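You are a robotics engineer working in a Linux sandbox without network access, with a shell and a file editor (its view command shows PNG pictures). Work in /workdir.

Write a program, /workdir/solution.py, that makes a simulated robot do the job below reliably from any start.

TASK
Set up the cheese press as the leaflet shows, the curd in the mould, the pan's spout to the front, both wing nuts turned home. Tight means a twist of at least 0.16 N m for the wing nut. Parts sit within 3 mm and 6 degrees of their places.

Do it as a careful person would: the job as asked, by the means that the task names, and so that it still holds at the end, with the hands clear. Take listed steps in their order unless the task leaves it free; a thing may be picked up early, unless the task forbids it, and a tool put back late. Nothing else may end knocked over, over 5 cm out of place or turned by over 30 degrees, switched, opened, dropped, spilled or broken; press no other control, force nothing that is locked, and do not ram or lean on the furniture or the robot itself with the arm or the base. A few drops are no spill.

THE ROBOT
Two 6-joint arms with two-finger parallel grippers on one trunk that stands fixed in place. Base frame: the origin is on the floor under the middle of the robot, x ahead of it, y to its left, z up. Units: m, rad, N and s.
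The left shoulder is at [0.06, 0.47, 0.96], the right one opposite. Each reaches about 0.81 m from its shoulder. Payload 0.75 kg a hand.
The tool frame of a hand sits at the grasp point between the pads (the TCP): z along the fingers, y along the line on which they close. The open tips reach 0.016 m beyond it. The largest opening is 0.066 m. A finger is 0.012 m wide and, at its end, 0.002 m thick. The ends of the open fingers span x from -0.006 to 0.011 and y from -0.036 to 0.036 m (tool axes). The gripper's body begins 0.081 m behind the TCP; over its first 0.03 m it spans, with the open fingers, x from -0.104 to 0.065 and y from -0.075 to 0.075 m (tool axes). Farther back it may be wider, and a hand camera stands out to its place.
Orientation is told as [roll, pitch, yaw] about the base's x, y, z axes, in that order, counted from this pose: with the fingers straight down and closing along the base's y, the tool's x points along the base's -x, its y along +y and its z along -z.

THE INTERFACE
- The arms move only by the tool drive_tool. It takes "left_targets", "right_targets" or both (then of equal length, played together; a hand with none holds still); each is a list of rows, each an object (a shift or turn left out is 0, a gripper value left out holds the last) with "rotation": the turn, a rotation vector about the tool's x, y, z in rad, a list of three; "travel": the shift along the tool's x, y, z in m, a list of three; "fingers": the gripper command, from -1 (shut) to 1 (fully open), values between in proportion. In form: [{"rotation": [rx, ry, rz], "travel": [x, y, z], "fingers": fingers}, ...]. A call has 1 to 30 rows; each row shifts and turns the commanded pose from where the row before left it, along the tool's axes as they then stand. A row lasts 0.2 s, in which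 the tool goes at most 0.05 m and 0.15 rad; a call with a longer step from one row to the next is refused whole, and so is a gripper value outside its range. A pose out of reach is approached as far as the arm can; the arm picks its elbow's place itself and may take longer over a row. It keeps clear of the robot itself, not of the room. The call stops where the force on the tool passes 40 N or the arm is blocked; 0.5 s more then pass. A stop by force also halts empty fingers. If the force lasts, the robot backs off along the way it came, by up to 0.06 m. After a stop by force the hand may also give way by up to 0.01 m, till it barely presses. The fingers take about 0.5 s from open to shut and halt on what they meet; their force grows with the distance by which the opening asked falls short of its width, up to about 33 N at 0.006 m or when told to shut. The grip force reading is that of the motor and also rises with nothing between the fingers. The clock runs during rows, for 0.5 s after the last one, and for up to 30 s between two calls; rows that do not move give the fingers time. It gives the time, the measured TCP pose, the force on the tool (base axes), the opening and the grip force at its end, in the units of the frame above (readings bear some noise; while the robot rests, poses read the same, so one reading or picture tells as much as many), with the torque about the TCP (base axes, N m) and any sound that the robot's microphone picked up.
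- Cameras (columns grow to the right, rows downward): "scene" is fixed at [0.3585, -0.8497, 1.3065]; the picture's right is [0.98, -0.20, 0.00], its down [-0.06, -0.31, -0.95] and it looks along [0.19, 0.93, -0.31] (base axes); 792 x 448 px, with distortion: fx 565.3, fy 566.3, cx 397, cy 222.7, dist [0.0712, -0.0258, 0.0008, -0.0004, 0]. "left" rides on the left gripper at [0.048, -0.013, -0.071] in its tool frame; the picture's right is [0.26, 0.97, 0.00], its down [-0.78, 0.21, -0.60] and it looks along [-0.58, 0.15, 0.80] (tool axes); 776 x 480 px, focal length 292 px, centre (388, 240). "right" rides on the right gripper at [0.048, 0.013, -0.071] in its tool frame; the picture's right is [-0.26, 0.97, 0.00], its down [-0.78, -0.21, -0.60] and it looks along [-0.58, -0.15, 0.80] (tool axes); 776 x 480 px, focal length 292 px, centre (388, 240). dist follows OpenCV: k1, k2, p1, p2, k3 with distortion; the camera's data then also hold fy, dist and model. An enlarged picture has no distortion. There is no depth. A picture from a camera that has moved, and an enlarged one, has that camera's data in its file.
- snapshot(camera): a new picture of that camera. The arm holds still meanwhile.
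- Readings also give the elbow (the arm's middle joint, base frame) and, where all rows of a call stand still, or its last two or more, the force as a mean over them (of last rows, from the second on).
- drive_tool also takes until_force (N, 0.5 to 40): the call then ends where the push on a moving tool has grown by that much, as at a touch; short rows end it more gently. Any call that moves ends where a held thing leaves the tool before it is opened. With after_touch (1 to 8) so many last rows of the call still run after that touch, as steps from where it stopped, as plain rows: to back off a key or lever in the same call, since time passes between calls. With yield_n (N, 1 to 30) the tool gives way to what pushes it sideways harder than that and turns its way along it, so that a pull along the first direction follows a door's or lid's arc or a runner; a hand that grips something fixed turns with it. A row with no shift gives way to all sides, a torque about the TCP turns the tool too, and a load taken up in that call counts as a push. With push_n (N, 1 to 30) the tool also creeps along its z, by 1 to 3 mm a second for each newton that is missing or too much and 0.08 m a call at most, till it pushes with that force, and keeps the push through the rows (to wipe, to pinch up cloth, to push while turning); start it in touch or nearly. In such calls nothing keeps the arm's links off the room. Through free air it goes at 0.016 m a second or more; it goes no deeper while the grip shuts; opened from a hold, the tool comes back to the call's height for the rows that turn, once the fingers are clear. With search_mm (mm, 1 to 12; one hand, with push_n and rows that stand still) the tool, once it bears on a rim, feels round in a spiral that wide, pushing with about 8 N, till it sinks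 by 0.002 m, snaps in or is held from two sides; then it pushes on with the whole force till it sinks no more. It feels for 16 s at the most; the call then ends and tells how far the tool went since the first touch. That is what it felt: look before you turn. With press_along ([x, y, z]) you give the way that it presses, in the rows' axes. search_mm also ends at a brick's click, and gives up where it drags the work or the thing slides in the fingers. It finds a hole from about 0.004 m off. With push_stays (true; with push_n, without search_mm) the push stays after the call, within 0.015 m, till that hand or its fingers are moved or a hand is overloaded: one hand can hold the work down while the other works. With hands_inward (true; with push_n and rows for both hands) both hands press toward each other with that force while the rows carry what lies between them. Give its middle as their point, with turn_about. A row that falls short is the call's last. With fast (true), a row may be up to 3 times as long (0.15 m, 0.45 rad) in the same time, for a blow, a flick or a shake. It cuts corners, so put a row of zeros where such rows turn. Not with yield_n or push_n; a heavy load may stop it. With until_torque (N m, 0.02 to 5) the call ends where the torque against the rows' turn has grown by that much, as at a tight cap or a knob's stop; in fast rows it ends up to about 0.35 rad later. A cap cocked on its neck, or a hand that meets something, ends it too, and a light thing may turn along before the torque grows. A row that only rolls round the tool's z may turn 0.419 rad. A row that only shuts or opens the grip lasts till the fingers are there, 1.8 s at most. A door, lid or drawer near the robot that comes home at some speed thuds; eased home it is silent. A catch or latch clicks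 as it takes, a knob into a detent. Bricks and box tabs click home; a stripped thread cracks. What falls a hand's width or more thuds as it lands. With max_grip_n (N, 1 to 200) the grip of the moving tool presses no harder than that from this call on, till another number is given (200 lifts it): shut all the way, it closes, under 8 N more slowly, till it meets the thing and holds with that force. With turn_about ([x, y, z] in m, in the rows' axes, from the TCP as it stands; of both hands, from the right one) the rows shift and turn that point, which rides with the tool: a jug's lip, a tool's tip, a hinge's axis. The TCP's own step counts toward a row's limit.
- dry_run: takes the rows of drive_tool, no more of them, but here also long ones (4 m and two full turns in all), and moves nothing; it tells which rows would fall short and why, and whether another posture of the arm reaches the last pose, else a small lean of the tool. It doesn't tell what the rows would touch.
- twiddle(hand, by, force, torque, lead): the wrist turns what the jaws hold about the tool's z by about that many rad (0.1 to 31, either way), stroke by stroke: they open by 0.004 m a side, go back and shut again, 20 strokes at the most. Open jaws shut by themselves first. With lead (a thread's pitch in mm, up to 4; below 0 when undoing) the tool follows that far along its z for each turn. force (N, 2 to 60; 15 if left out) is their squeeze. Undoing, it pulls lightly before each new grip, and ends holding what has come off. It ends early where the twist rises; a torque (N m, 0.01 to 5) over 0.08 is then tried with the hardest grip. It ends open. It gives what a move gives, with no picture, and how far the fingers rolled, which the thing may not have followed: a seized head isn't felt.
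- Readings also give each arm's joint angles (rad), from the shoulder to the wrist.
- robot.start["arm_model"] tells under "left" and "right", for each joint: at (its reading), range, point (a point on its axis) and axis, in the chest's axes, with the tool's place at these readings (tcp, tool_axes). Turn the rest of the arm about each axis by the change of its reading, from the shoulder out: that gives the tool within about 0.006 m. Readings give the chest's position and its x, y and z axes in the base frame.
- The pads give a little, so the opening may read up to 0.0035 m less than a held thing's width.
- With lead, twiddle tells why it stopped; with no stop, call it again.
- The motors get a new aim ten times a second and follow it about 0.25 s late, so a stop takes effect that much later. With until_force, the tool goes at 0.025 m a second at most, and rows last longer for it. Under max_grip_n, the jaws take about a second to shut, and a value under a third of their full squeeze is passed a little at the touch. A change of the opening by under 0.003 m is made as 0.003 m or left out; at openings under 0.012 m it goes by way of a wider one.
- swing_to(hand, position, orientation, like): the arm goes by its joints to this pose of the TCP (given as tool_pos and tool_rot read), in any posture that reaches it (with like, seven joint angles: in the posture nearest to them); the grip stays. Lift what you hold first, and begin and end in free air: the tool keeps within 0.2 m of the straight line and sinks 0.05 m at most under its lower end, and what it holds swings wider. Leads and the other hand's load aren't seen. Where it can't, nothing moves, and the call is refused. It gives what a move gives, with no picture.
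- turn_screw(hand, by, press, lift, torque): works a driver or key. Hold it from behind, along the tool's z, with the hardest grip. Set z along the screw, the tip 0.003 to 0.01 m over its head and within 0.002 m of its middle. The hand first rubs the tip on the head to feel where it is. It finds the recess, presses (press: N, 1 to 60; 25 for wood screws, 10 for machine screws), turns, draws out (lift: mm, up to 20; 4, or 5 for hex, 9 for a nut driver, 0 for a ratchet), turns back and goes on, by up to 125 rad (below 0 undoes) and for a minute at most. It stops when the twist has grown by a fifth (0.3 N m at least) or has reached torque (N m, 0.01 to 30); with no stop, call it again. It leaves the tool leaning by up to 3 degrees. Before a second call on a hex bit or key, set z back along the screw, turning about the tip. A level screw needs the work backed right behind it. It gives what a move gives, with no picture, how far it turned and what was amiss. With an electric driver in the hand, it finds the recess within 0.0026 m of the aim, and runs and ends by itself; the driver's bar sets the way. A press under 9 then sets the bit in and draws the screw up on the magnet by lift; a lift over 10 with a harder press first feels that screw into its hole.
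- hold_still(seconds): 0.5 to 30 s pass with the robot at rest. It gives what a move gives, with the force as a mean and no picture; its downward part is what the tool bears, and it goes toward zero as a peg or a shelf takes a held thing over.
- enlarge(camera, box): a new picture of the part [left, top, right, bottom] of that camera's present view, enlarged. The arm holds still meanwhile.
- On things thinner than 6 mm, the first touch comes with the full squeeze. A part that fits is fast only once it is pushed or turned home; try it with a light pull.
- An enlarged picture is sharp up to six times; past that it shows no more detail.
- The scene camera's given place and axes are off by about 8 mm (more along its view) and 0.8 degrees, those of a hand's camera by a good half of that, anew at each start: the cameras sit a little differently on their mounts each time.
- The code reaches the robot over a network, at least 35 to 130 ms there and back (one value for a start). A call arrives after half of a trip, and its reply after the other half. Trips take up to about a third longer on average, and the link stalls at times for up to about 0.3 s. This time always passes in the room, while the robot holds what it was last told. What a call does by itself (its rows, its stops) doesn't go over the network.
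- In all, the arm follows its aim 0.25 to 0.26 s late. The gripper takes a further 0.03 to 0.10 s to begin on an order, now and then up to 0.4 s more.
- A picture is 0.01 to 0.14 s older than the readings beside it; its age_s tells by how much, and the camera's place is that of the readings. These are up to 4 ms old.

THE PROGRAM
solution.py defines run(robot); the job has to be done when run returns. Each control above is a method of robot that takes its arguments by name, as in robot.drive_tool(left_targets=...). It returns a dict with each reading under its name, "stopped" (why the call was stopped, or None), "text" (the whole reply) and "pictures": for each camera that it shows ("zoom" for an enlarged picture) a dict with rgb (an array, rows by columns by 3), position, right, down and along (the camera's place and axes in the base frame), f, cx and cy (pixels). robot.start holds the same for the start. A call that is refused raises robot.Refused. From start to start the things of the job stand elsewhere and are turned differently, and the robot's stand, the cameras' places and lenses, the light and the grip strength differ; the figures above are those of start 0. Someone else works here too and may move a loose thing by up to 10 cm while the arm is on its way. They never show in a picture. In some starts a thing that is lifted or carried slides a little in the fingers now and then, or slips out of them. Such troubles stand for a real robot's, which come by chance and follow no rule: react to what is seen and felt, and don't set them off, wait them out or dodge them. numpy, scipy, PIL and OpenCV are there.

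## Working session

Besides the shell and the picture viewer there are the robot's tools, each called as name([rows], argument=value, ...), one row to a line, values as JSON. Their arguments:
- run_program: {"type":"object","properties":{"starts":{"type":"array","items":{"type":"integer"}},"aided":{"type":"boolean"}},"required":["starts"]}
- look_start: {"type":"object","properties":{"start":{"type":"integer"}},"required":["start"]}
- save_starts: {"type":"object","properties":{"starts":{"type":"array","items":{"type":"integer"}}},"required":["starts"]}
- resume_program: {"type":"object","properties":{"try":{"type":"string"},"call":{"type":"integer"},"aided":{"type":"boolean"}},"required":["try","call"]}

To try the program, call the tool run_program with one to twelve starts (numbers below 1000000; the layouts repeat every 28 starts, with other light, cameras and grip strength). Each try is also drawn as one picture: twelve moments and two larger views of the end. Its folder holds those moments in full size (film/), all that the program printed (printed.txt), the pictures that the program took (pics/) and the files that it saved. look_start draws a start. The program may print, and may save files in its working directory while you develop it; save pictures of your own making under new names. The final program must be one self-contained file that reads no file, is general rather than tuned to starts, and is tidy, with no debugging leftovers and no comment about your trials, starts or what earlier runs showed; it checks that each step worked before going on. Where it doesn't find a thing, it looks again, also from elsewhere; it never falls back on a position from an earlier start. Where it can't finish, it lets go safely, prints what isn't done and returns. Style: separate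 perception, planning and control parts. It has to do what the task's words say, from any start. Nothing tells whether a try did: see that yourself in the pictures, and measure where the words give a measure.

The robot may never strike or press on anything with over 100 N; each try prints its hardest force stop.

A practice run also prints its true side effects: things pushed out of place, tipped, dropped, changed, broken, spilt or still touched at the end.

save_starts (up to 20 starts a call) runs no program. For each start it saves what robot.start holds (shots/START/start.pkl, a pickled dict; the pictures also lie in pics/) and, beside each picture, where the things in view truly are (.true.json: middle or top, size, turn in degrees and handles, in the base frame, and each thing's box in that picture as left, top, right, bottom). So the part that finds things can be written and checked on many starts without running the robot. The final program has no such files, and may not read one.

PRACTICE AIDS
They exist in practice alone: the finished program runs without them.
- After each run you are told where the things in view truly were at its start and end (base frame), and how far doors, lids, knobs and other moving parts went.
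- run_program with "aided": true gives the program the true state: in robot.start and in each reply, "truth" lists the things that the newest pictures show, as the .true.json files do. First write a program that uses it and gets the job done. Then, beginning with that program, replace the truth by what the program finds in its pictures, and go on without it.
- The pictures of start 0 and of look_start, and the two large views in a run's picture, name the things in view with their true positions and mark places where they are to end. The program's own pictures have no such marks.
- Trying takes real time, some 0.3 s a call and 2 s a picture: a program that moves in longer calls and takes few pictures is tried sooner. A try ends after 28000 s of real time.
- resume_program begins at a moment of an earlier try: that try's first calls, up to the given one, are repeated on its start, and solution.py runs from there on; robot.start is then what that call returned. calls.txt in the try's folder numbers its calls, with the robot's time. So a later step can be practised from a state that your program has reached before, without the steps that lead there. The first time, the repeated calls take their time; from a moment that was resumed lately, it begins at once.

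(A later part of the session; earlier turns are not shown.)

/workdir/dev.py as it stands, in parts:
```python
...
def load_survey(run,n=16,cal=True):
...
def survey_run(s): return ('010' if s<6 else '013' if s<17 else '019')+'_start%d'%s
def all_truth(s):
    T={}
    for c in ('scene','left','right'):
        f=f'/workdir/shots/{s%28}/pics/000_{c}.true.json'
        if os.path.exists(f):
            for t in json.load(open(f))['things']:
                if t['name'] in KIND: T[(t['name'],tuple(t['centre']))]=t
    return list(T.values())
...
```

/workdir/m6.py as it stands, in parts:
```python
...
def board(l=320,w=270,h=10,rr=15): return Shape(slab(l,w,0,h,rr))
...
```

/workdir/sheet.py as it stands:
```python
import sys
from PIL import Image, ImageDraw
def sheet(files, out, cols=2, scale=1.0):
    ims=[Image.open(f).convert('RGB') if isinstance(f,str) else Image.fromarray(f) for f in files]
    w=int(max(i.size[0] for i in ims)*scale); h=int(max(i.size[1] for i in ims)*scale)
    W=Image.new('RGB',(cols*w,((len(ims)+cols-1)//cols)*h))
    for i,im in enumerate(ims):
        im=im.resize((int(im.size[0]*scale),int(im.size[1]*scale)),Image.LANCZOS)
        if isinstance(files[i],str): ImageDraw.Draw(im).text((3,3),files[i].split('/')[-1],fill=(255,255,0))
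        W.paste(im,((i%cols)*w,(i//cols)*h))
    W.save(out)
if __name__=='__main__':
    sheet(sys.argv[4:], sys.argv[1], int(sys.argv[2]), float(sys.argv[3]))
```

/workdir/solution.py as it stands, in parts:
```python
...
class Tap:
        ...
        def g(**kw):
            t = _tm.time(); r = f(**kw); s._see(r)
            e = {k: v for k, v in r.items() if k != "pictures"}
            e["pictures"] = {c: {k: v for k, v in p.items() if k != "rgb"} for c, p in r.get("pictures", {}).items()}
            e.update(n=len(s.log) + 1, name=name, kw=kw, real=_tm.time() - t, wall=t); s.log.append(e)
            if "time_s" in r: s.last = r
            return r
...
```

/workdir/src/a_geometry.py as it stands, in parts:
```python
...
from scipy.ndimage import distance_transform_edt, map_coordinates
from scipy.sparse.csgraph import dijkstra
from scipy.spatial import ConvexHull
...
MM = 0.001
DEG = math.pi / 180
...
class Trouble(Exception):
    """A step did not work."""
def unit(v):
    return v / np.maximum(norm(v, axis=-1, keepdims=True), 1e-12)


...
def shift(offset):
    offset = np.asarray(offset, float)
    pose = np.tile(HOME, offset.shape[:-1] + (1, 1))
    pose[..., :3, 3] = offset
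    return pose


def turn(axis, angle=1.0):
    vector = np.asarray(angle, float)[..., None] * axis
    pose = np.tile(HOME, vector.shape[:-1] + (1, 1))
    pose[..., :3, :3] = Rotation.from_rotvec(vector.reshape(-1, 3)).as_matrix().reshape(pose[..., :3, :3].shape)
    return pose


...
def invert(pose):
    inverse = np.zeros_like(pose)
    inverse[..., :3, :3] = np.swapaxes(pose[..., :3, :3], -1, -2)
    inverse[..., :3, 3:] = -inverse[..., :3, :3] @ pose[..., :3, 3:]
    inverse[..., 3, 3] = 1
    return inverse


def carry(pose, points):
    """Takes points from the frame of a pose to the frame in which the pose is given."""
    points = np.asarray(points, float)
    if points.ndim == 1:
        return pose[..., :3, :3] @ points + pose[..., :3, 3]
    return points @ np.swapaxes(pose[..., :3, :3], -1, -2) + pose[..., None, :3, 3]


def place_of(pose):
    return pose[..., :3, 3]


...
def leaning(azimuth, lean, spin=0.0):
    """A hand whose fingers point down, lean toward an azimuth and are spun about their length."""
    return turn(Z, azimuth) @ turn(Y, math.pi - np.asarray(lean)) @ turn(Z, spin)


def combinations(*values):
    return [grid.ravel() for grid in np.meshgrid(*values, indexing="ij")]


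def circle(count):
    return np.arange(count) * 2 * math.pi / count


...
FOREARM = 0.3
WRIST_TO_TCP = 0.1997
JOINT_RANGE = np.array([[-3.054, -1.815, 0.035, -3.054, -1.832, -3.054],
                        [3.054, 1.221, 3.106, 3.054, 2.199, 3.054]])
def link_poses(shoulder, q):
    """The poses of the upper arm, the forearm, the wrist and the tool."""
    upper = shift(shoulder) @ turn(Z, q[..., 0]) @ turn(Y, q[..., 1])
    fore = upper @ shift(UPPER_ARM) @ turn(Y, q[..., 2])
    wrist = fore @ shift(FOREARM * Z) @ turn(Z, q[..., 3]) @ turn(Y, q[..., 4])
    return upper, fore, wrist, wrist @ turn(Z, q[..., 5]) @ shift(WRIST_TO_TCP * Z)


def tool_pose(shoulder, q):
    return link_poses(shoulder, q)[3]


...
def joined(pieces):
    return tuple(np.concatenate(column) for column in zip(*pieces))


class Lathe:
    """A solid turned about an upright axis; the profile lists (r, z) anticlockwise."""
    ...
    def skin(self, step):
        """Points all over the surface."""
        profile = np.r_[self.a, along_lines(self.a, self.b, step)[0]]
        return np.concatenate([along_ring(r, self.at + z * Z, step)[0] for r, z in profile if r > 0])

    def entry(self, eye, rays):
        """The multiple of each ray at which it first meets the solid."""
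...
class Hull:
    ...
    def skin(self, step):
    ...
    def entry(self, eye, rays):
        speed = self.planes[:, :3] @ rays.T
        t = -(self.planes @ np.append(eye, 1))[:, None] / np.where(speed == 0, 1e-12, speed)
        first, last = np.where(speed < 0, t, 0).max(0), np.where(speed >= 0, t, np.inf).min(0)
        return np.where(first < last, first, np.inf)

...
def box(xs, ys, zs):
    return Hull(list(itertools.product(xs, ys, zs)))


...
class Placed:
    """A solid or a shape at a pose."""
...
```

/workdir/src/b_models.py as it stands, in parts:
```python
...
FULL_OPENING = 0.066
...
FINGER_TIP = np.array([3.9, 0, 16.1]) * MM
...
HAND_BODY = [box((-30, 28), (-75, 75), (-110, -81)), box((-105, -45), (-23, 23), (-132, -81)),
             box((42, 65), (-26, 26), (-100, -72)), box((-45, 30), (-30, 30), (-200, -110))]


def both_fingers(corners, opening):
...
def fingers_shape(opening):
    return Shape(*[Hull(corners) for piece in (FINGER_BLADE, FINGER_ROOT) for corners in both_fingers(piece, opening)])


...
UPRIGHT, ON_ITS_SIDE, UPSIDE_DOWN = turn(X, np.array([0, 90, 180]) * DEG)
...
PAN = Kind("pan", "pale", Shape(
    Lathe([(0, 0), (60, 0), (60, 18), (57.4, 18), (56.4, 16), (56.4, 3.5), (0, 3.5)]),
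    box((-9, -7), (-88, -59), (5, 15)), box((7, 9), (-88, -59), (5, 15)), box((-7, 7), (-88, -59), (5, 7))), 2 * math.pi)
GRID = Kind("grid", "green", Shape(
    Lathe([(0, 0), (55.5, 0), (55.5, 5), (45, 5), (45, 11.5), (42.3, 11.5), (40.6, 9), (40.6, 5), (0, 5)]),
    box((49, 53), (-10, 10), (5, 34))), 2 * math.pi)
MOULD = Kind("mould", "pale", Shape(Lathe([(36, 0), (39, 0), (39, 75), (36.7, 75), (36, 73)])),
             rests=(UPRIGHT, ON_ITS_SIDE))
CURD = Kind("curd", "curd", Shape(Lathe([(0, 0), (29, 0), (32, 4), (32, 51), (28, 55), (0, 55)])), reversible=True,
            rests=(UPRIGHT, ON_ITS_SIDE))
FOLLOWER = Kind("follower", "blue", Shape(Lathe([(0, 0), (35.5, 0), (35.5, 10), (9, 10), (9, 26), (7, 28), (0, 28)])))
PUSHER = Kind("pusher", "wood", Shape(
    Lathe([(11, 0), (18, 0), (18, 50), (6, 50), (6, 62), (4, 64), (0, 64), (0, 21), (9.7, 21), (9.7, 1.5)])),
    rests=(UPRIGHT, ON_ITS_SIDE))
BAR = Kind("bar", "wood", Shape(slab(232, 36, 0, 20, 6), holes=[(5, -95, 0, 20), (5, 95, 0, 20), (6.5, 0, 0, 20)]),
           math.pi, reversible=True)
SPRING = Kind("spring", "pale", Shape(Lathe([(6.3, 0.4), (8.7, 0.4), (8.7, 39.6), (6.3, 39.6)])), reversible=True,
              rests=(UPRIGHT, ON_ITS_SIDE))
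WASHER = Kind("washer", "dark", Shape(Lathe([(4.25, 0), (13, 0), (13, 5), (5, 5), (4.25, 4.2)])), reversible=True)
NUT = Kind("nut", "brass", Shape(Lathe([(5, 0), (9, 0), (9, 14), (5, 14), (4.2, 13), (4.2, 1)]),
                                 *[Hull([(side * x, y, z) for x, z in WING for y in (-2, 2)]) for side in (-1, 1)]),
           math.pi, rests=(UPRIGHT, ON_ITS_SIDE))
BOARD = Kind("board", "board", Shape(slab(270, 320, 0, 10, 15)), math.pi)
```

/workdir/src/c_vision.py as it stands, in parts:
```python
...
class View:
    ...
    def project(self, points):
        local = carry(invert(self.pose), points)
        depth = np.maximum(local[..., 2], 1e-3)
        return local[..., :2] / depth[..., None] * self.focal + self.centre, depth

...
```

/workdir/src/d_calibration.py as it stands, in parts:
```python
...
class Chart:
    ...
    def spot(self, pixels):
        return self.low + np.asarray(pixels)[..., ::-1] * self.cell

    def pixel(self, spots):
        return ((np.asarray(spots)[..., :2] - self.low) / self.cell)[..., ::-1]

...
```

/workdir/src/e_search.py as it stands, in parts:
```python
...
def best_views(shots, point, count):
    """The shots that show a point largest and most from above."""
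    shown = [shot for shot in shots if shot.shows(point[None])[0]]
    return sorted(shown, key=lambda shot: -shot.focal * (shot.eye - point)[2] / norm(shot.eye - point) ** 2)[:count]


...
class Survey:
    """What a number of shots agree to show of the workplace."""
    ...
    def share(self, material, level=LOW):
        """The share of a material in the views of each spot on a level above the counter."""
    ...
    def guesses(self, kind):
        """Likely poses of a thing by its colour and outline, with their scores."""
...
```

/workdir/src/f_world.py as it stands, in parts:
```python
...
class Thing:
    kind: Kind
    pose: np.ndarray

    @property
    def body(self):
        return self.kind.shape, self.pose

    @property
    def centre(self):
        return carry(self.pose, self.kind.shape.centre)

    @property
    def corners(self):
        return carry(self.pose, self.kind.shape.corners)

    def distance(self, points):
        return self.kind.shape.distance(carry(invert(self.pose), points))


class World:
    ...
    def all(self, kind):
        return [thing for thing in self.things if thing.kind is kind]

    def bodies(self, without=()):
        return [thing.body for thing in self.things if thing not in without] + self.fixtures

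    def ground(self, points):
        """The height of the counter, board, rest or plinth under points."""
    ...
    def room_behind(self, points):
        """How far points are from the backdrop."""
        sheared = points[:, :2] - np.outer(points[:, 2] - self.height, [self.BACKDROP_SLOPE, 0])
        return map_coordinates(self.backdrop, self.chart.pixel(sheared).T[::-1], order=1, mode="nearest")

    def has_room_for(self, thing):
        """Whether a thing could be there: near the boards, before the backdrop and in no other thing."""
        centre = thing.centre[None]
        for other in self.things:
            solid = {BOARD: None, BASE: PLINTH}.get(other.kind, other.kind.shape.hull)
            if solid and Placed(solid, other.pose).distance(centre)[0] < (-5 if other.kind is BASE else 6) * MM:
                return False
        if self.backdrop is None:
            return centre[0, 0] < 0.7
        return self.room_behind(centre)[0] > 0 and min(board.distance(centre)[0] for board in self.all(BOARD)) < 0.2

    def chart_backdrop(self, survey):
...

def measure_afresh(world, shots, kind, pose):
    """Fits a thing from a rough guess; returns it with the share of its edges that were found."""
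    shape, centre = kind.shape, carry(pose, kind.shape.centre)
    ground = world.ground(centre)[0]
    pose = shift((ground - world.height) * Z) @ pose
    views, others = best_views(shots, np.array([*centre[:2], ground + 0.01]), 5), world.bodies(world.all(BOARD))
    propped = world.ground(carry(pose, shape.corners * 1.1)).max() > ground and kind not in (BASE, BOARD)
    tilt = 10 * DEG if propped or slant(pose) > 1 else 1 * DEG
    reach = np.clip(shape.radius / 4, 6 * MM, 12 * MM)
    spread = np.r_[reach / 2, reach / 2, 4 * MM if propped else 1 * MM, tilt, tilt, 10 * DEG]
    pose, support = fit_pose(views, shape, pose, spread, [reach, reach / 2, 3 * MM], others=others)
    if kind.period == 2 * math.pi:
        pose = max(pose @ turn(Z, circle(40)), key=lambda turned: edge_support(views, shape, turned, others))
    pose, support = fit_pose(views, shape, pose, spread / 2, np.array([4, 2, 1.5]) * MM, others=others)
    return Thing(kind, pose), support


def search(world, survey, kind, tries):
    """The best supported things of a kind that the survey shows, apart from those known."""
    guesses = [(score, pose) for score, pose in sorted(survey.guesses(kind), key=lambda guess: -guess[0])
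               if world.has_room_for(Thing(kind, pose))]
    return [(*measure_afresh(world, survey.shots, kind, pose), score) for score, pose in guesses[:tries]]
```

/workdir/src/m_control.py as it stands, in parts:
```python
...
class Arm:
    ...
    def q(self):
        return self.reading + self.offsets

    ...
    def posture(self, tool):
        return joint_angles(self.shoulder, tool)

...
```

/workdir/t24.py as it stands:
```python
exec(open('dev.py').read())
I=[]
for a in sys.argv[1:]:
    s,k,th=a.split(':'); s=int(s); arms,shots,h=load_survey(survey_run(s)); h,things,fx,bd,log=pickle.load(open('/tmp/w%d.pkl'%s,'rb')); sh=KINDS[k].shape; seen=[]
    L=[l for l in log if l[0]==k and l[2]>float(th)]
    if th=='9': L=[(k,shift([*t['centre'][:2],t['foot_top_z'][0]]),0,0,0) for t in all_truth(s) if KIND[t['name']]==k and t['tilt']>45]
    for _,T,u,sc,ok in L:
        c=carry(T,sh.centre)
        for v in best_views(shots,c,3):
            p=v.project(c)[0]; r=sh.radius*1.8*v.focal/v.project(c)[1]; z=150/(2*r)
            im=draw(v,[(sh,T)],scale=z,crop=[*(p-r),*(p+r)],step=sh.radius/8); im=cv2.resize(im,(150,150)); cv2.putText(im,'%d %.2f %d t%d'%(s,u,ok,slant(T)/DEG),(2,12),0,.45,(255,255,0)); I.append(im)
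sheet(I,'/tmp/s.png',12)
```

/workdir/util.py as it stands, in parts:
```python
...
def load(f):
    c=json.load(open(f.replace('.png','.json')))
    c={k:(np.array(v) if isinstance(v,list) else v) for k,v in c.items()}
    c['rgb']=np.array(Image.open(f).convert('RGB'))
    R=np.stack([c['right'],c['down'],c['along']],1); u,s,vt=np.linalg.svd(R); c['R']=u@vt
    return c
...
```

```bash
cd /workdir; cat > t25.py <<'E'
exec(open('dev.py').read())
for s in range(28):
    print(s,[(t['foot_top_z'],t['tilt']) for t in all_truth(s) if t['name']=='spring washer'],end='; ')
arms,shots,h=load_survey(survey_run(0)); S=Survey(shots,h)
h,things,fx,bd,log=pickle.load(open('/tmp/w0.pkl','rb'))
print()
G=sorted(S.guesses(WASHER),key=lambda g:-g[0])
for i,(sc,T) in enumerate(G[:60]):
    if abs(place_of(T)[0]-.555)<.03 or i<12: print(i,round(sc,2),place_of(T)*1e3)
sh=S.share('dark'); p=S.chart.pixel(np.array([.555,-.255])).astype(int)
im=sh[p[1]-80:p[1]+80,p[0]-80:p[0]+80]
v=best_views(shots,np.array([.555,-.255,.935]),1)[0]; q=v.project(np.array([.555,-.255,.935]))[0].astype(int)
sheet([cv2.resize(np.uint8(np.dstack([im]*3)*255),(480,480)),cv2.resize(v.rgb[max(0,q[1]-80):q[1]+80,max(0,q[0]-80):q[0]+80],(480,480))],'/tmp/s.png',2)
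E
python3 t25.py
```

```text
0 [([0.933, 0.938], 0), ([0.933, 0.938], 0)]; 1 [([0.933, 0.938], 0), ([0.933, 0.938], 0)]; 2 [([0.933, 0.938], 0), ([0.933, 0.938], 0)]; 3 [([0.933, 0.938], 0), ([0.933, 0.938], 0)]; 4 [([0.933, 0.938], 0), ([0.933, 0.938], 0)]; 5 [([0.933, 0.938], 0), ([0.933, 0.938], 0)]; 6 [([0.933, 0.938], 0), ([0.933, 0.938], 0)]; 7 [([0.933, 0.938], 0), ([0.933, 0.938], 0)]; 8 [([0.933, 0.938], 0), ([0.933, 0.938], 0)]; 9 [([0.933, 0.938], 0), ([0.933, 0.938], 0)]; 10 [([0.933, 0.938], 0), ([0.933, 0.938], 0)]; 11 [([0.933, 0.938], 0), ([0.933, 0.938], 0)]; 12 [([0.933, 0.938], 0), ([0.933, 0.938], 0)]; 13 [([0.933, 0.938], 0), ([0.933, 0.938], 0)]; 14 [([0.933, 0.938], 0), ([0.933, 0.938], 0)]; 15 [([0.933, 0.938], 0), ([0.933, 0.938], 0)]; 16 [([0.933, 0.938], 0), ([0.933, 0.938], 0)]; 17 [([0.933, 0.938], 0), ([0.933, 0.938], 0)]; 18 [([0.933, 0.938], 0), ([0.933, 0.938], 0)]; 19 [([0.933, 0.938], 0), ([0.933, 0.938], 0)]; 20 [([0.933, 0.938], 0), ([0.933, 0.938], 0)]; 21 [([0.933, 0.938], 0), ([0.933, 0.938], 0)]; 22 [([0.933, 0.938], 0), ([0.933, 0.938], 0)]; 23 [([0.933, 0.938], 0), ([0.933, 0.938], 0)]; 24 [([0.933, 0.938], 0), ([0.933, 0.938], 0)]; 25 [([0.933, 0.938], 0), ([0.933, 0.938], 0)]; 26 [([0.933, 0.938], 0), ([0.933, 0.938], 0)]; 27 [([0.933, 0.938], 0), ([0.933, 0.938], 0)]; 
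0 0.52 [ 704.   -222.    914.63]
1 0.52 [ 704.   -192.    914.63]
2 0.5 [ 402.   -278.    914.63]
3 0.5 [ 702.   -248.    914.63]
4 0.48 [396.   564.   914.63]
5 0.47 [ 398.   -318.    914.63]
6 0.41 [ 556.   -282.    914.63]
7 0.41 [700.   -34.   914.63]
8 0.41 [396.   650.   914.63]
9 0.41 [ 558.   -218.    914.63]
10 0.36 [530.   300.   914.63]
11 0.36 [396.   540.   914.63]
12 0.35 [556.   302.   914.63]
24 0.3 [542.   650.   914.63]
32 0.28 [572.   650.   914.63]
38 0.26 [544.   -24.   914.63]
```

View /tmp/s.png

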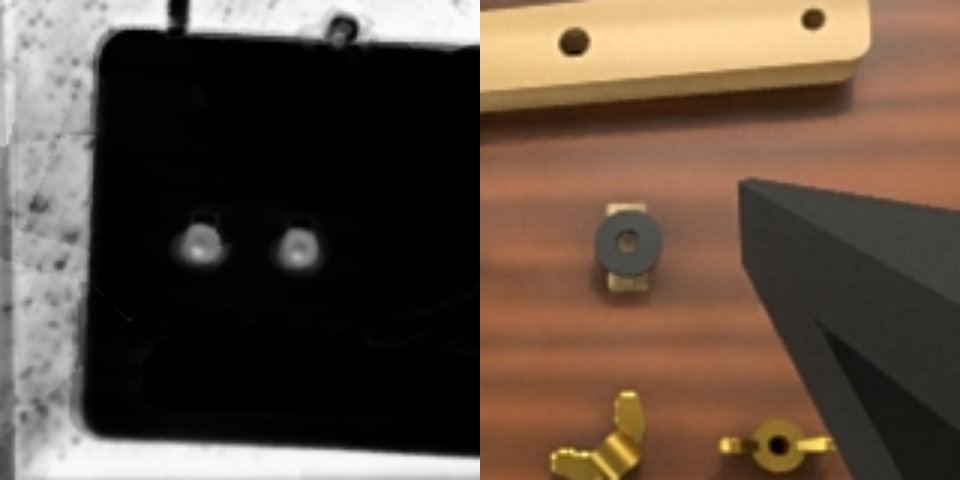

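```bash
cd /workdir; sort -n /tmp/d1.txt /tmp/d2.txt; ps aux | grep t23 | head -3
```

```text
                                                                                                                                                                      ^^^^^
    m=np.array([norm(f[0].centre[:2]-t['centre'][:2])<(.028 if s==9 else .016) and abs(min(slant(f[0].pose)/DEG,180-slant(f[0].pose)/DEG)-t['tilt'])<20 for f in F]); ok|=m
  File "/workdir/t23.py", line 8, in <module>
0 66s boa 0:.80,1:.65/.00 bas 0:.70/.25 gri 0:.59/.00 fol 0:.68/.00 pan 0:.56/.13 cur 0:.56/.25 bar 0:.80/.14 mou 1:.57/.26 nut 0:.65,1:.56/.31 pus 0:.67/.16 was MISS,MISS/.22 spr 0:.64,2:.46/.29
Traceback (most recent call last):
TypeError: ufunc 'bitwise_or' not supported for the input types, and the inputs could not be safely coerced to any supported types according to the casting rule ''safe''
1 62s boa 0:.87,1:.69/.23 bas 0:.67/.13 gri 0:.59/.00 fol 0:.63/.00 pan 0:.57/.17 cur 0:.58/.25 bar 0:.88/.16 mou 3:.57/.60 nut 1:.52,0:.61/.25 pus 0:.68/.13 was 0:.72,1:.66/.24 spr 0:.68,1:.66/.38
2 58s boa 0:.83,1:.73/.18 bas 0:.59/.24 gri 0:.50/.00 fol 0:.56/.00 pan 0:.49/.12 cur 0:.53/.18 bar 0:.80/.16 mou 2:.47/.45 nut 0:.63,1:.60/.25 pus 0:.66/.18 was 0:.68,1:.61/.27 spr 0:.63,6:.64/.38
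3 56s boa 1:.74,0:.76/.12 bas 0:.70/.18 gri 0:.65/.00 fol 0:.71/.00 pan 0:.60/.15 cur 0:.59/.25 bar 0:.80/.17 mou 1:.60/.25 nut 1:.64,0:.59/.28 pus 0:.65/.27 was 1:.63,0:.65/.24 spr 0:.67,1:.66/.38
4 59s boa 0:.72,1:.74/.10 bas 0:.65/.11 gri 0:.59/.00 fol 0:.68/.00 pan 0:.51/.15 cur 0:.58/.21 bar 0:.86/.10 mou 1:.56/.29 nut 1:.62,0:.63/.30 pus 0:.64/.24 was 1:.69,0:.69/.22 spr 0:.66,1:.67/.42
5 56s boa 0:.77,1:.73/.43 bas 0:.66/.22 gri 0:.57/.00 fol 0:.63/.00 pan 0:.56/.15 cur 0:.61/.23 bar 0:.72/.31 mou 0:.58/.25 nut 0:.55,1:.43/.28 pus 0:.60/.20 was 1:.66,0:.66/.23 spr 0:.62,1:.57/.35
6 56s boa 0:.86,1:.61/.39 bas 0:.63/.08 gri 0:.52/.00 fol 0:.57/.00 pan 0:.51/.12 cur 0:.53/.25 bar 0:.72/.37 mou 2:.44/.26 nut 0:.57,1:.47/.23 pus 0:.69/.26 was 0:.68,1:.68/.27 spr 1:.54,0:.55/.76
7 63s boa 0:.74,1:.66/.15 bas 0:.64/.11 gri 0:.65/.00 fol 0:.68/.00 pan 0:.58/.13 cur 0:.63/.28 bar 0:.83/.11 mou 0:.63/.29 nut 1:.48,0:.62/.25 pus 0:.66/.25 was 1:.66,0:.67/.26 spr 3:.64,0:.64/.43
8 54s boa 0:.80,1:.64/.00 bas 0:.67/.08 gri 0:.61/.00 fol 0:.67/.00 pan 0:.55/.13 cur 0:.58/.23 bar 0:.85/.10 mou 1:.57/.58 nut 1:.63,0:.61/.27 pus 0:.65/.13 was 1:.68,0:.67/.21 spr 0:.68,MISS/.36
9 57s boa 0:.64,1:.63/.16 bas 0:.66/.19 gri 0:.59/.00 fol 0:.58/.00 pan 0:.56/.16 cur 0:.52/.23 bar 0:.82/.11 mou 1:.58/.24 nut 1:.51,0:.62/.25 pus 0:.53/.19 was 1:.68,0:.66/.21 spr 1:.59,0:.66/.56
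10 42s boa 0:.65,1:.68/.11 bas 0:.70/.09 gri 0:.66/.00 fol 0:.71/.00 pan 0:.60/.15 cur 0:.64/.30 bar 0:.85/.38 mou 1:.59/.58 nut 0:.60,1:.60/.29 pus 0:.58/.30 was 1:.67,0:.67/.28 spr 1:.68,0:.66/.45
12 52s boa 1:.72,0:.80/.00 bas 0:.67/.15 gri 0:.65/.00 fol 0:.72/.00 pan 0:.57/.18 cur 0:.62/.24 bar 0:.80/.11 mou 0:.64/.24 nut 0:.61,1:.57/.25 pus 0:.63/.16 was 0:.66,1:.63/.21 spr 3:.61,0:.63/.42
14 60s boa 1:.62,0:.78/.21 bas 0:.61/.08 gri 0:.48/.00 fol 0:.54/.00 pan 0:.46/.16 cur 0:.55/.31 bar 0:.78/.15 mou 0:.51/.27 nut 3:.42,0:.53/.26 pus 0:.61/.16 was 1:.58,0:.60/.19 spr 2:.57,0:.50/.50
16 51s boa 0:.89,1:.63/.11 bas 0:.61/.09 gri 0:.50/.00 fol 0:.61/.00 pan 0:.48/.11 cur 0:.55/.23 bar 0:.90/.12 mou 2:.49/.55 nut 1:.56,0:.68/.22 pus 0:.60/.18 was 1:.73,0:.70/.25 spr 1:.51,0:.73/.37
18 60s boa 0:.75/.71 bas 0:.73/.10 gri 0:.63/.00 fol 0:.67/.00 pan 0:.64/.13 cur 0:.63/.23 bar 0:.81/.18 mou 1:.61/.45 nut 1:.60,0:.58/.30 pus 0:.66/.23 was 0:.66,1:.65/.26 spr 0:.64,1:.64/.35
20 59s boa 0:.86,1:.66/.12 bas 0:.64/.11 gri 0:.51/.00 fol 0:.53/.00 pan 0:.49/.13 cur 0:.55/.20 bar 0:.75/.15 mou 0:.50/.54 nut 1:.64,0:.59/.26 pus 0:.65/.16 was 0:.64,1:.65/.19 spr 1:.64,0:.58/.34
agent     4602  0.0  0.0   4320  2608 ?        S    08:50   0:00 grep t23
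```

```bash
cd /workdir; python3 - <<'E'
import re
s=open('t24.py').read()
s=s.replace("l[2]>float(th)]","l[2]>float(th) and not l[4]]")
open('t24.py','w').write(s)
E
python3 t24.py 1:mould:.4 2:mould:.4 8:mould:.4 16:mould:.4 6:spring:.42 9:spring:.42 10:spring:.42 14:spring:.42 7:spring:.42 4:spring:.41 12:spring:.41; sed -i 's/for f in F\]); ok|=m/for f in F],bool); ok|=m/' t23.py; (python3 t23.py 11 13 15 17 19 21 23 25 27 > /tmp/d3.txt 2>&1 &)
```

```text
(no output)
```

View /tmp/s.png

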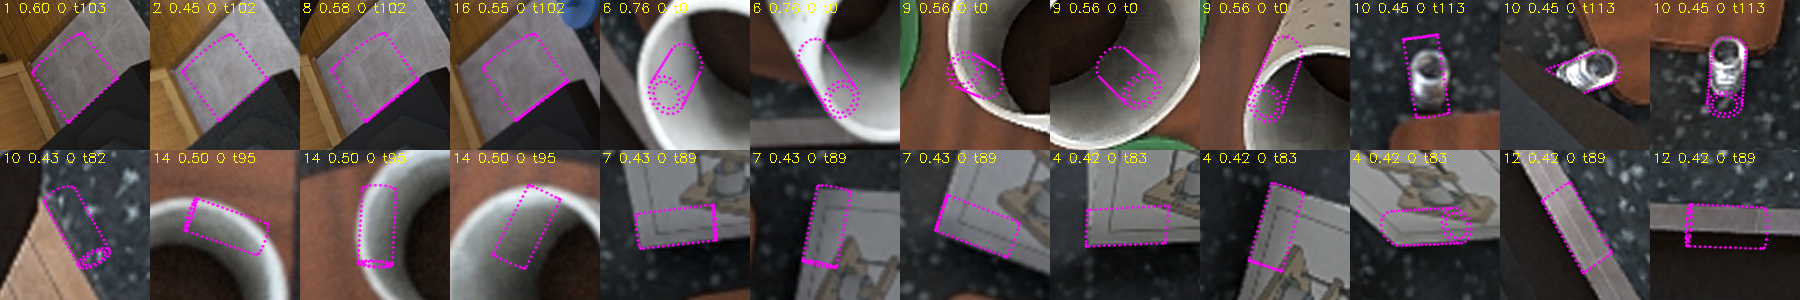

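```bash
cd /workdir; mkdir -p old; cp -r src old/src_0900; python3 - <<'E'
s=open('src/f_world.py').read()
a=s.index('def search(')
s=s[:a]+'''def search(world, survey, kind, near=None):
    """Things of a kind that are not yet known, with their support: first the sure ones, then the doubtful."""
    doubtful = []
    for _, pose in sorted(survey.guesses(kind), key=lambda guess: -guess[0]):
        guess = Thing(kind, pose)
        if world.has_room_for(guess) and (near is None or norm(guess.centre[:2] - near[:2]) < 0.2):
            thing, support = measure_afresh(world, survey.shots, kind, pose)
            if support > SURE and world.has_room_for(thing):
                yield thing, support
            else:
                doubtful.append((thing, support))
            if len(doubtful) > 0.6 / kind.shape.radius:
                break
    for thing, support in sorted(doubtful, key=lambda find: -find[1])[:4]:
        if support > DOUBTFUL and world.has_room_for(thing):
            yield thing, support
'''
s=s.replace('''def measure_afresh(''','''SURE, DOUBTFUL = 0.48, 0.25


def measure_afresh(''')
s=s.replace("    return Thing(kind, pose), support\n","    return Thing(kind, pose), support * min(1, len(views) / 2)\n")
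s=s.replace('''        return self.room_behind(centre)[0] > 0 and min(board.distance(centre)[0] for board in self.all(BOARD)) < 0.2
''','''        return (self.room_behind(centre)[0] > 0 and centre[0, 0] > self.front - 0.05
                and min(board.distance(centre)[0] for board in self.all(BOARD)) < 0.22)
''')
s=s.replace('''    def bodies(self''','''    @property
    def front(self):
        """The counter surely reaches this near to the robot."""
        return min(board.corners[:, 0].min() for board in self.all(BOARD)) - 0.015

    def bodies(self''')
open('src/f_world.py','w').write(s)
E
cat > src/g_plan.py <<'E'


# ======================================================================================
# PLANNING
# ======================================================================================

# ---- Room for the hand, and postures that suit the arm ----------------------------------

@dataclass
class Probe:
    """Points in the tool frame, each with the distance that it has to keep from other things."""
    points: np.ndarray
    margins: np.ndarray


@functools.lru_cache(64)
def hand_probe(opening):
    fingers = fingers_shape(opening).solids
    tips = np.concatenate([blade.skin(4 * MM) for blade in fingers[:2]])
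    points = np.concatenate([tips[tips[:, 2] > 0], *[blade.skin(10 * MM) for blade in fingers[:2]],
                             *[solid.skin(20 * MM) for solid in (*fingers[2:], *HAND_BODY)]])
    return Probe(points, np.clip(0.1 * (FINGER_TIP[2] - points[:, 2]), 0.2 * MM, 8 * MM))


def travel_probe(opening, load=None):
    """The hand with what it holds, all with one margin."""
    points = hand_probe(round(opening, 3)).points
    if load:
        shape = load.thing.kind.shape
        points = np.r_[points, carry(load.pose, shape.skin(max(5 * MM, shape.radius / 8)))]
    return Probe(points, np.full(len(points), 15 * MM))


class Room:
    """Everything that an arm has to keep clear of."""
    FAR, LIMB_RADIUS, LIMB_MARGIN = 0.07, 0.035, 0.012
    LIMB = np.outer(np.linspace(0, FOREARM, 11), Z)
    PEDESTAL = Lathe([(0, -100), (110, -100), (110, 60), (0, 60)])

    def __init__(self, world, arms, without=()):
        self.world = world
        self.solids = [Placed(solid, pose) for shape, pose in world.bodies(without) for solid in shape.solids]
        self.solids += [Placed(self.PEDESTAL, shift(arm.shoulder)) for arm in arms]
        self.bounds = np.array([(solid.corners.min(0) - self.FAR, solid.corners.max(0) + self.FAR) for solid in self.solids])

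    def distance(self, points):
        flat = points.reshape(-1, 3)
        x, y, z = flat.T.copy()
        nearest = np.minimum(np.minimum(z - self.world.height, self.world.room_behind(flat)), self.FAR)
        involved = ((self.bounds[:, 0] < flat.max(0)) & (self.bounds[:, 1] > flat.min(0))).all(1)
        for index in np.flatnonzero(involved):
            low, high = self.bounds[index]
            near = np.flatnonzero((z < high[2]) & (x > low[0]) & (x < high[0]) & (y > low[1]) & (y < high[1]))
            nearest[near] = np.minimum(nearest[near], self.solids[index].distance(flat[near]))
        return nearest.reshape(points.shape[:-1])

    def crowding(self, arm, postures, probe):
        """For each posture the worst ratio of margin to distance: over 1 is too near."""
        _, fore, _, tool = link_poses(arm.shoulder, postures)
        distance = self.distance(np.concatenate([carry(fore, self.LIMB), carry(tool, probe.points)], -2))
        limb, hand = np.split(distance, [len(self.LIMB)], -1)
        return np.maximum(self.LIMB_MARGIN / np.maximum(limb.min(-1) - self.LIMB_RADIUS, 1e-5),
                          (probe.margins / np.maximum(hand, 1e-5)).max(-1))


def ramp(value, start, end):
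    """Zero at the start, one at the end and infinite beyond."""
    share = (value - start) / (end - start)
    return np.where(share <= 1, np.maximum(share, 0) ** 2, np.inf)


def strain(q):
    """The cost of a posture: the arm is steered best away from its limits and from stretched joints."""
    slack = np.minimum(q - JOINT_RANGE[0], JOINT_RANGE[1] - q).min(-1)
    return (2 * ramp(q[..., 2], 1.1, 0.52) + ramp(q[..., 2], 2.3, 2.7) + ramp(q[..., 4], 0.6, 0.25)
            + ramp(slack, 0.25, 0.06) + 0.5 * ramp(abs(q[..., 3]), 0.8, 2.1) + 0.02 * q[..., 5] ** 2)


def strain_along(postures):
    """The strain of a move through postures, which must not lie on both sides of a joint's gap."""
    return np.where(abs(np.diff(postures, axis=-2)).max((-1, -2)) < 1.2, strain(postures).max(-1), np.inf)


def cheapest_route(starts, ends, costs, true_cost):
    """The best route from the first node to the last, and its cost.

    The costs of the links are estimates from below; a link's true cost is asked for only when it is on the best route.
    """
    usable = np.isfinite(costs)
    last = max(starts.max(), ends.max())
    graph = csr_matrix((costs[usable] + 1e-6, (starts[usable], ends[usable])), shape=(last + 1, last + 1))
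    true_cost, settled = functools.cache(true_cost), set()
    while len(settled) < 3000:
        totals, before = dijkstra(graph, indices=0, return_predecessors=True)
        if np.isinf(totals[last]):
            break
        route = [last]
        while route[0]:
            route.insert(0, before[route[0]])
        fresh = [link for link in itertools.pairwise(route) if link not in settled]
        if not fresh:
            return route, totals[last]
        for link in fresh:
            graph[link] = true_cost(*link) + 1e-6
            settled.add(link)
            if np.isinf(graph[link]):
                break
    return None, np.inf


# ---- Paths ------------------------------------------------------------------------------

def waypoints(arm, start, goal):
    """Postures that may lie on a way between two others: above and behind them, and mixtures of both."""
    chance, near = np.random.default_rng(0), []
    up, back, home = combinations([0, 0.025, 0.06, 0.12, 0.2, 0.28], [0, 0.04, 0.1], [0, 0.06, 0.15])
    for tool in tool_pose(arm.shoulder, np.array([start, goal])):
        inward = unit((arm.shoulder - place_of(tool)) * [1, 1, 0])
        near.append(arm.posture(shift(np.outer(up, Z) + np.outer(home, inward) - np.outer(back, tool[:3, 2])) @ tool)[1:])
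    mixed = start + chance.choice([0, 0.5, 1], (150, 6)) * (goal - start)
    mixed[:, 1:3] += chance.uniform([-0.9, -0.4], [0, 0.5], (150, 2))
    mixed[100:, 3:5] = chance.uniform([-1, 0.5], [1, 1.9], (50, 2))
    postures = np.concatenate([*near, mixed])
    return postures[np.isfinite(strain(postures))]


def plan_path(room, arm, goal, probe):
    """Postures through which the arm gets to a goal. Near its ends the path may be as tight as they are."""
    vias = waypoints(arm, arm.q, goal)
    nodes = np.concatenate([[arm.q], vias, [goal]])
    crowding = room.crowding(arm, nodes, probe)
    tips, leeway = place_of(tool_pose(arm.shoulder, nodes[[0, -1]])), 0.9 / crowding[[0, -1]] - 0.02
    reach = np.array([0.6, 0.6, 0.45, 0.2, 0.2, 0.08])
    lengths = cdist(nodes * reach, nodes * reach)

    def too_near(postures, crowding):
        away = cdist(place_of(tool_pose(arm.shoulder, postures)), tips)
        return (1 / crowding < np.minimum(1, (leeway + 10 * away).min(1))) | (crowding > 100)

    def true_cost(a, b):
        postures = np.linspace(nodes[a], nodes[b], 3 + int(lengths[a, b] / 0.012))[1:-1]
        for sample in (postures[::6], postures):
            crowding = room.crowding(arm, sample, probe)
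            if too_near(sample, crowding).any():
                return np.inf
        return 0.04 + lengths[a, b] * (1 + 3 * np.maximum(np.minimum(crowding, 1.5) - 0.35, 0).mean())

    free = np.r_[0, 1 + np.flatnonzero(~too_near(vias, crowding[1:-1])), len(nodes) - 1]
    starts, ends = combinations(free[:-1], free[1:])
    hope = np.maximum(np.minimum(crowding, 1.5) - 0.35, 0)
    estimates = 0.04 + lengths[starts, ends] * (1.25 + np.minimum(hope[starts], hope[ends]) * 2)
    route, _ = cheapest_route(starts, ends, estimates, true_cost)
    if route is None:
        raise Trouble(f"no free way for the {arm.side} arm")
    return nodes[route[1:]]


def plan_view(room, arms, points, direction, distance):
    """The arm and posture from which an empty hand best sees some points, from about a direction and distance."""
    azimuth, lean, stretch = combinations(circle(24), np.arange(-75, 76, 15) * DEG, [1, 1.3, 1.7])
    hands, sight, options = leaning(azimuth, lean), unit(np.array([-0.3, 0, 1])), []
    for arm in arms:
        eyes = points.mean(0) - carry(hands, sight) * (distance * stretch)[:, None]
        postures = arm.posture(shift(eyes - carry(hands, place_of(arm.mount))) @ hands)
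        costs = strain(postures) + 6 * (1 + carry(hands, sight) @ direction) + stretch + 0.1 * norm(postures - arm.q, axis=1)
        options += [(cost, arm, q) for cost, q in zip(costs, postures) if np.isfinite(cost)]
    for _, arm, q in sorted(options, key=lambda option: option[0]):
        eye = place_of(tool_pose(arm.shoulder, q) @ arm.mount)
        hidden = np.min([solid.entry(eye, points - eye) for solid in room.solids], 0) < 0.97
        if hidden.mean() < 0.3 and room.crowding(arm, q, travel_probe(FULL_OPENING)) < 0.4:
            return arm, q
    raise Trouble("no place to look from")


# ---- Grips ------------------------------------------------------------------------------

FINGER_PLAY = 14 * MM
APPROACH = 45 * MM
LEANS = np.arange(-110, 111, 10) * DEG


@dataclass
class Grip:
    """The tool's pose in the frame of a thing, and how wide the thing is there."""
    tool: np.ndarray
    width: float
    cost: float = 0.0

    @property
    def opening(self):
        return round(min(self.width + FINGER_PLAY, FULL_OPENING), 3)


def pinches(x, y, z, width, depth, azimuth=0.0, leans=LEANS, cost=0.0):
    """Grips with level jaws on a point of a thing, the finger tips reaching some depth past it."""
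    points = np.stack(np.broadcast_arrays(x, y, z + 0 * leans), 1) * MM
    tools = shift(points) @ leaning(azimuth, leans) @ shift(depth * MM * Z - FINGER_TIP)
    return [Grip(tool, width * MM, cost + 0.2 * lean ** 2) for tool, lean in zip(tools, leans)]


def wall_pinches(radius, z, width, depth, bearings, cost=0.0):
    return [grip for bearing in bearings for side in (-1, 1) for grip in pinches(
        radius * math.cos(bearing), radius * math.sin(bearing), z, width, depth, bearing + side * math.pi / 2,
        LEANS[abs(LEANS) < 1.1], cost)]


GRIPS = {
    PAN: wall_pinches(58.2, 14, 3.6, 5, circle(24)),
    GRID: wall_pinches(51, 25, 4, 5, [0]) + wall_pinches(42.8, 10.5, 4.4, 1, circle(24)[2:-1], cost=3),
    MOULD: wall_pinches(37.5, 69, 3, 6, [0]),
    CURD: pinches(0, 0, 47, 60, 5),
    FOLLOWER: pinches(0, 0, 22, 18, 5),
    PUSHER: pinches(0, 0, 38, 36, 6) + pinches(0, 0, 57, 12, 3, cost=1),
    BAR: [grip for x in (-30, 0, 30) for grip in pinches(x, 0, 14, 36, 6, cost=abs(x) / 40)],
    SPRING: pinches(0, 0, 20, 17.4, 5) + pinches(0, 0, 30, 17.4, 5, cost=0.2),
    WASHER: pinches(0, 0, 3, 26, 4) + pinches(0, 0, 0.4 + 5 * abs(np.sin(LEANS)) + 4 * np.cos(LEANS), 26, 4, cost=0.5),
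    NUT: pinches(0, 0, 18.5, 46, 4, math.pi / 2),
}


@functools.cache
def symmetries(kind):
    turns = turn(Z, circle(round(2 * math.pi / kind.period) if kind.period else 24))
    flipped = shift(kind.shape.centre) @ UPSIDE_DOWN @ shift(-kind.shape.centre)
    return np.concatenate([turns, turns @ flipped]) if kind.reversible else turns


@functools.cache
def grips_for(kind):
    """The grips in which the open hand stays out of the thing itself."""
    return [grip for grip in GRIPS[kind] if kind.shape.distance(
        carry(grip.tool, hand_probe(grip.opening).points)).min() > -0.5 * MM]


# ---- Carrying a thing to its place, if need be by way of the counter and the other hand ----

@dataclass
class Spot:
    """Where a thing is taken or let go, how far it travels up from there, and the cost of using the place."""
    pose: np.ndarray
    rise: float = 0.03
    cost: float = 0.0
    final: bool = False


@dataclass
class Load:
    """A held thing with its pose in the tool frame."""
    thing: Thing
    pose: np.ndarray
    width: float


@dataclass
class Visit:
    """A hand at a spot, with its grip as seen in the spot's frame."""
    arm: "Arm"
    spot: Spot
    grip: Grip
    cost: float


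def visit_tools(spot, tools, steps=1):
    """The poses of a visit: the empty hand moves along its fingers, the loaded one straight up or down."""
    shares = np.linspace(0, 1, steps + 1)[:, None]
    tools = tools[..., None, :, :]
    return np.concatenate([tools @ shift(-APPROACH * shares[:0:-1] * Z), shift(spot.rise * shares * Z) @ tools], -3)


def visit_strain(arm, spot, tools, floor):
    """The strain of visits; it ignores all obstacles but the floor."""
    costs = np.full(tools.shape[:-2], np.inf)
    likely = (abs(tools[..., 2, 1]) < 0.4) & (tools[..., 2, 2] < 0.4)
    likely &= norm(place_of(tools) - WRIST_TO_TCP * tools[..., :3, 2] - arm.shoulder, axis=-1) < 0.6
    likely[likely] = carry(tools[likely], HAND_CORNERS)[..., 2].min(-1) > floor
    if likely.any():
        costs[likely] = strain_along(arm.posture(visit_tools(spot, tools[likely])))
    return costs


def best_visit(room, arm, spot, kind, grip):
    """The best of the alike grips that a thing's symmetry offers at a spot, or None."""
    variants = symmetries(kind) @ grip.tool
    costs = visit_strain(arm, spot, spot.pose @ variants, room.world.height)
    steps = 2 + int(spot.rise / 0.025)
    for index in np.argsort(costs)[:np.isfinite(costs).sum()]:
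        postures = arm.posture(visit_tools(spot, spot.pose @ variants[index], steps))
        crowding = room.crowding(arm, postures[:steps + 1], hand_probe(grip.opening)).max()
        if crowding < 1:
            crowding = max(crowding, room.crowding(arm, postures[steps:], hand_probe(grip.width)).max())
        if crowding < 1:
            return Visit(arm, spot, Grip(variants[index], grip.width), costs[index] + ramp(crowding, 0.4, 1))
    return None


def stagings(world, thing, keep_out=()):
    """Free and level places where a thing can be put down."""
    kind, spots = thing.kind, []
    places = np.stack(combinations(np.arange(world.front, 0.7, 0.025), np.arange(-0.45, 0.46, 0.025), [0]), 1)
    others = [Placed(*body) for body in [*world.bodies([thing, *world.all(BOARD)]), *keep_out]]
    for rest in kind.rests:
        lying = rest @ shift(-kind.shape.centre)
        radius = norm(carry(lying, kind.shape.corners)[:, :2], axis=1).max()
        outline = places[:, None] + (radius + 8 * MM) * np.r_[[0 * X], turn(Z, circle(12))[:, :3, 0]]
        grounds = world.ground(outline.reshape(-1, 3)).reshape(len(places), -1)
        feet = places + np.outer(grounds[:, 0], Z)
        free = np.min([other.distance(feet + 15 * MM * Z) for other in others] + [world.room_behind(feet)], 0) - radius
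        good = (np.ptp(grounds, axis=1) < MM) & (free > 15 * MM) & (places[:, 0] - radius > world.front)
        yaws = circle(12) if kind.period or rest is ON_ITS_SIDE else [0]
        rolls = 2 * (rest is ON_ITS_SIDE and not kind.period)
        lying = shift(-carry(lying, kind.shape.corners)[:, 2].min() * Z) @ lying
        spots += [Spot(shift(foot) @ turn(Z, yaw) @ lying, cost=rolls + float(ramp(gap, 0.05, 0.01)))
                  for foot, gap in zip(feet[good], free[good]) for yaw in yaws]
    return [spots[index] for index in np.random.default_rng(0).permutation(len(spots))[:700]]


LEG_COST = 4.0


def plan_transfer(world, arms, thing, goals, holder=None):
    """The visits in which a thing is taken and put down, in turn, until it is at one of the goals.

    If an arm already holds the thing, the first visit is the one in which it is put down.
    """
    room, kind = Room(world, arms, [thing]), thing.kind
    grips = grips_for(kind) + ([Grip(invert(holder.load.pose), holder.load.width)] if holder else [])
    variants = symmetries(kind) @ np.array([grip.tool for grip in grips])[:, None]
    hands = list(itertools.product(arms, grips))
    fees = np.array([LEG_COST + grip.cost if grip is not grips[-1] or not holder else np.inf for _, grip in hands])

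    def solve(spots):
        first_hand, end = len(spots), len(spots) + len(hands)
        visit = functools.cache(lambda spot, hand: best_visit(
            room, hands[hand - first_hand][0], spots[spot], kind, hands[hand - first_hand][1]))
        strains = np.array([np.concatenate([visit_strain(arm, spot, spot.pose @ variants, world.height).min(1)
                                            for arm in arms]) for spot in spots]) + 0.3
        if holder:
            strains[0] = np.inf
        spot_costs, finals = np.array([(spot.cost, spot.final) for spot in spots]).T
        at, by = np.nonzero(np.isfinite(strains))
        links = [(at, first_hand + by, np.where(finals[at], np.inf, strains[at, by] + fees[by])),
                 (first_hand + by, at, strains[at, by] + spot_costs[at]),
                 (np.flatnonzero(finals), np.full(int(finals.sum()), end), finals[finals > 0] * 0)]
        if holder:
            links.append(([0], [first_hand + (arms.index(holder) + 1) * len(grips) - 1], [0]))

        def true_cost(a, b):
            if b == end or (holder and a == 0):
                return 0
            found = visit(min(a, b), max(a, b))
            return found.cost + (fees[b - first_hand] if a < b else spot_costs[b]) if found else np.inf

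        route, cost = cheapest_route(*joined(links), true_cost)
        return route and [visit(*sorted(link)) for link in itertools.pairwise(route[bool(holder):-1])], cost

    visits, cost = solve([Spot(thing.pose), *goals])
    if cost > (1 if holder else 2) * LEG_COST + 2:
        visits, cost = solve([Spot(thing.pose), *goals, *stagings(world, thing)])
    if not visits:
        raise Trouble(f"no way to bring the {kind.name} to its place")
    return visits
E
python3 - <<'E'
s=open('/workdir/src/a_geometry.py').read()
s=s.replace("from scipy.sparse.csgraph","from scipy.sparse import csr_matrix\nfrom scipy.sparse.csgraph")
open('/workdir/src/a_geometry.py','w').write(s)
s=open('/workdir/src/b_models.py').read()
s=s.replace('''box((-45, 30), (-30, 30), (-200, -110))]
''','''box((-45, 30), (-30, 30), (-200, -110))]
HAND_CORNERS = np.concatenate([solid.corners for solid in HAND_BODY])
''')
open('/workdir/src/b_models.py','w').write(s)
E
cat /tmp/d3.txt; tail -3 /tmp/d1.txt
```

```text
11 61s boa 0:.70/.69 bas 0:.67/.07 gri MISS/.00 fol 0:.72/.00 pan 0:.57/.13 cur 0:.63/.25 bar 0:.83/.20 mou 1:.56/.27 nut 0:.66,1:.61/.26 pus 0:.65/.23 was 1:.69,0:.70/.26 spr 1:.65,2:.54/.36
20 59s boa 0:.86,1:.66/.12 bas 0:.64/.11 gri 0:.51/.00 fol 0:.53/.00 pan 0:.49/.13 cur 0:.55/.20 bar 0:.75/.15 mou 0:.50/.54 nut 1:.64,0:.59/.26 pus 0:.65/.16 was 0:.64,1:.65/.19 spr 1:.64,0:.58/.34
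22 57s boa 0:.79,1:.63/.11 bas 0:.66/.08 gri 0:.60/.00 fol 0:.70/.00 pan 0:.58/.14 cur 0:.64/.27 bar 0:.79/.29 mou 2:.53/.57 nut 1:.46,0:.58/.24 pus 0:.62/.20 was 1:.65,0:.64/.26 spr 1:.63,0:.58/.37
24 62s boa 1:.67,0:.79/.31 bas 0:.65/.22 gri 0:.66/.00 fol 0:.71/.00 pan 0:.61/.15 cur 0:.65/.22 bar 0:.75/.16 mou 1:.59/.24 nut 0:.61,1:.53/.26 pus 0:.63/.16 was 0:.62,1:.61/.29 spr 1:.49,0:.64/.37
```

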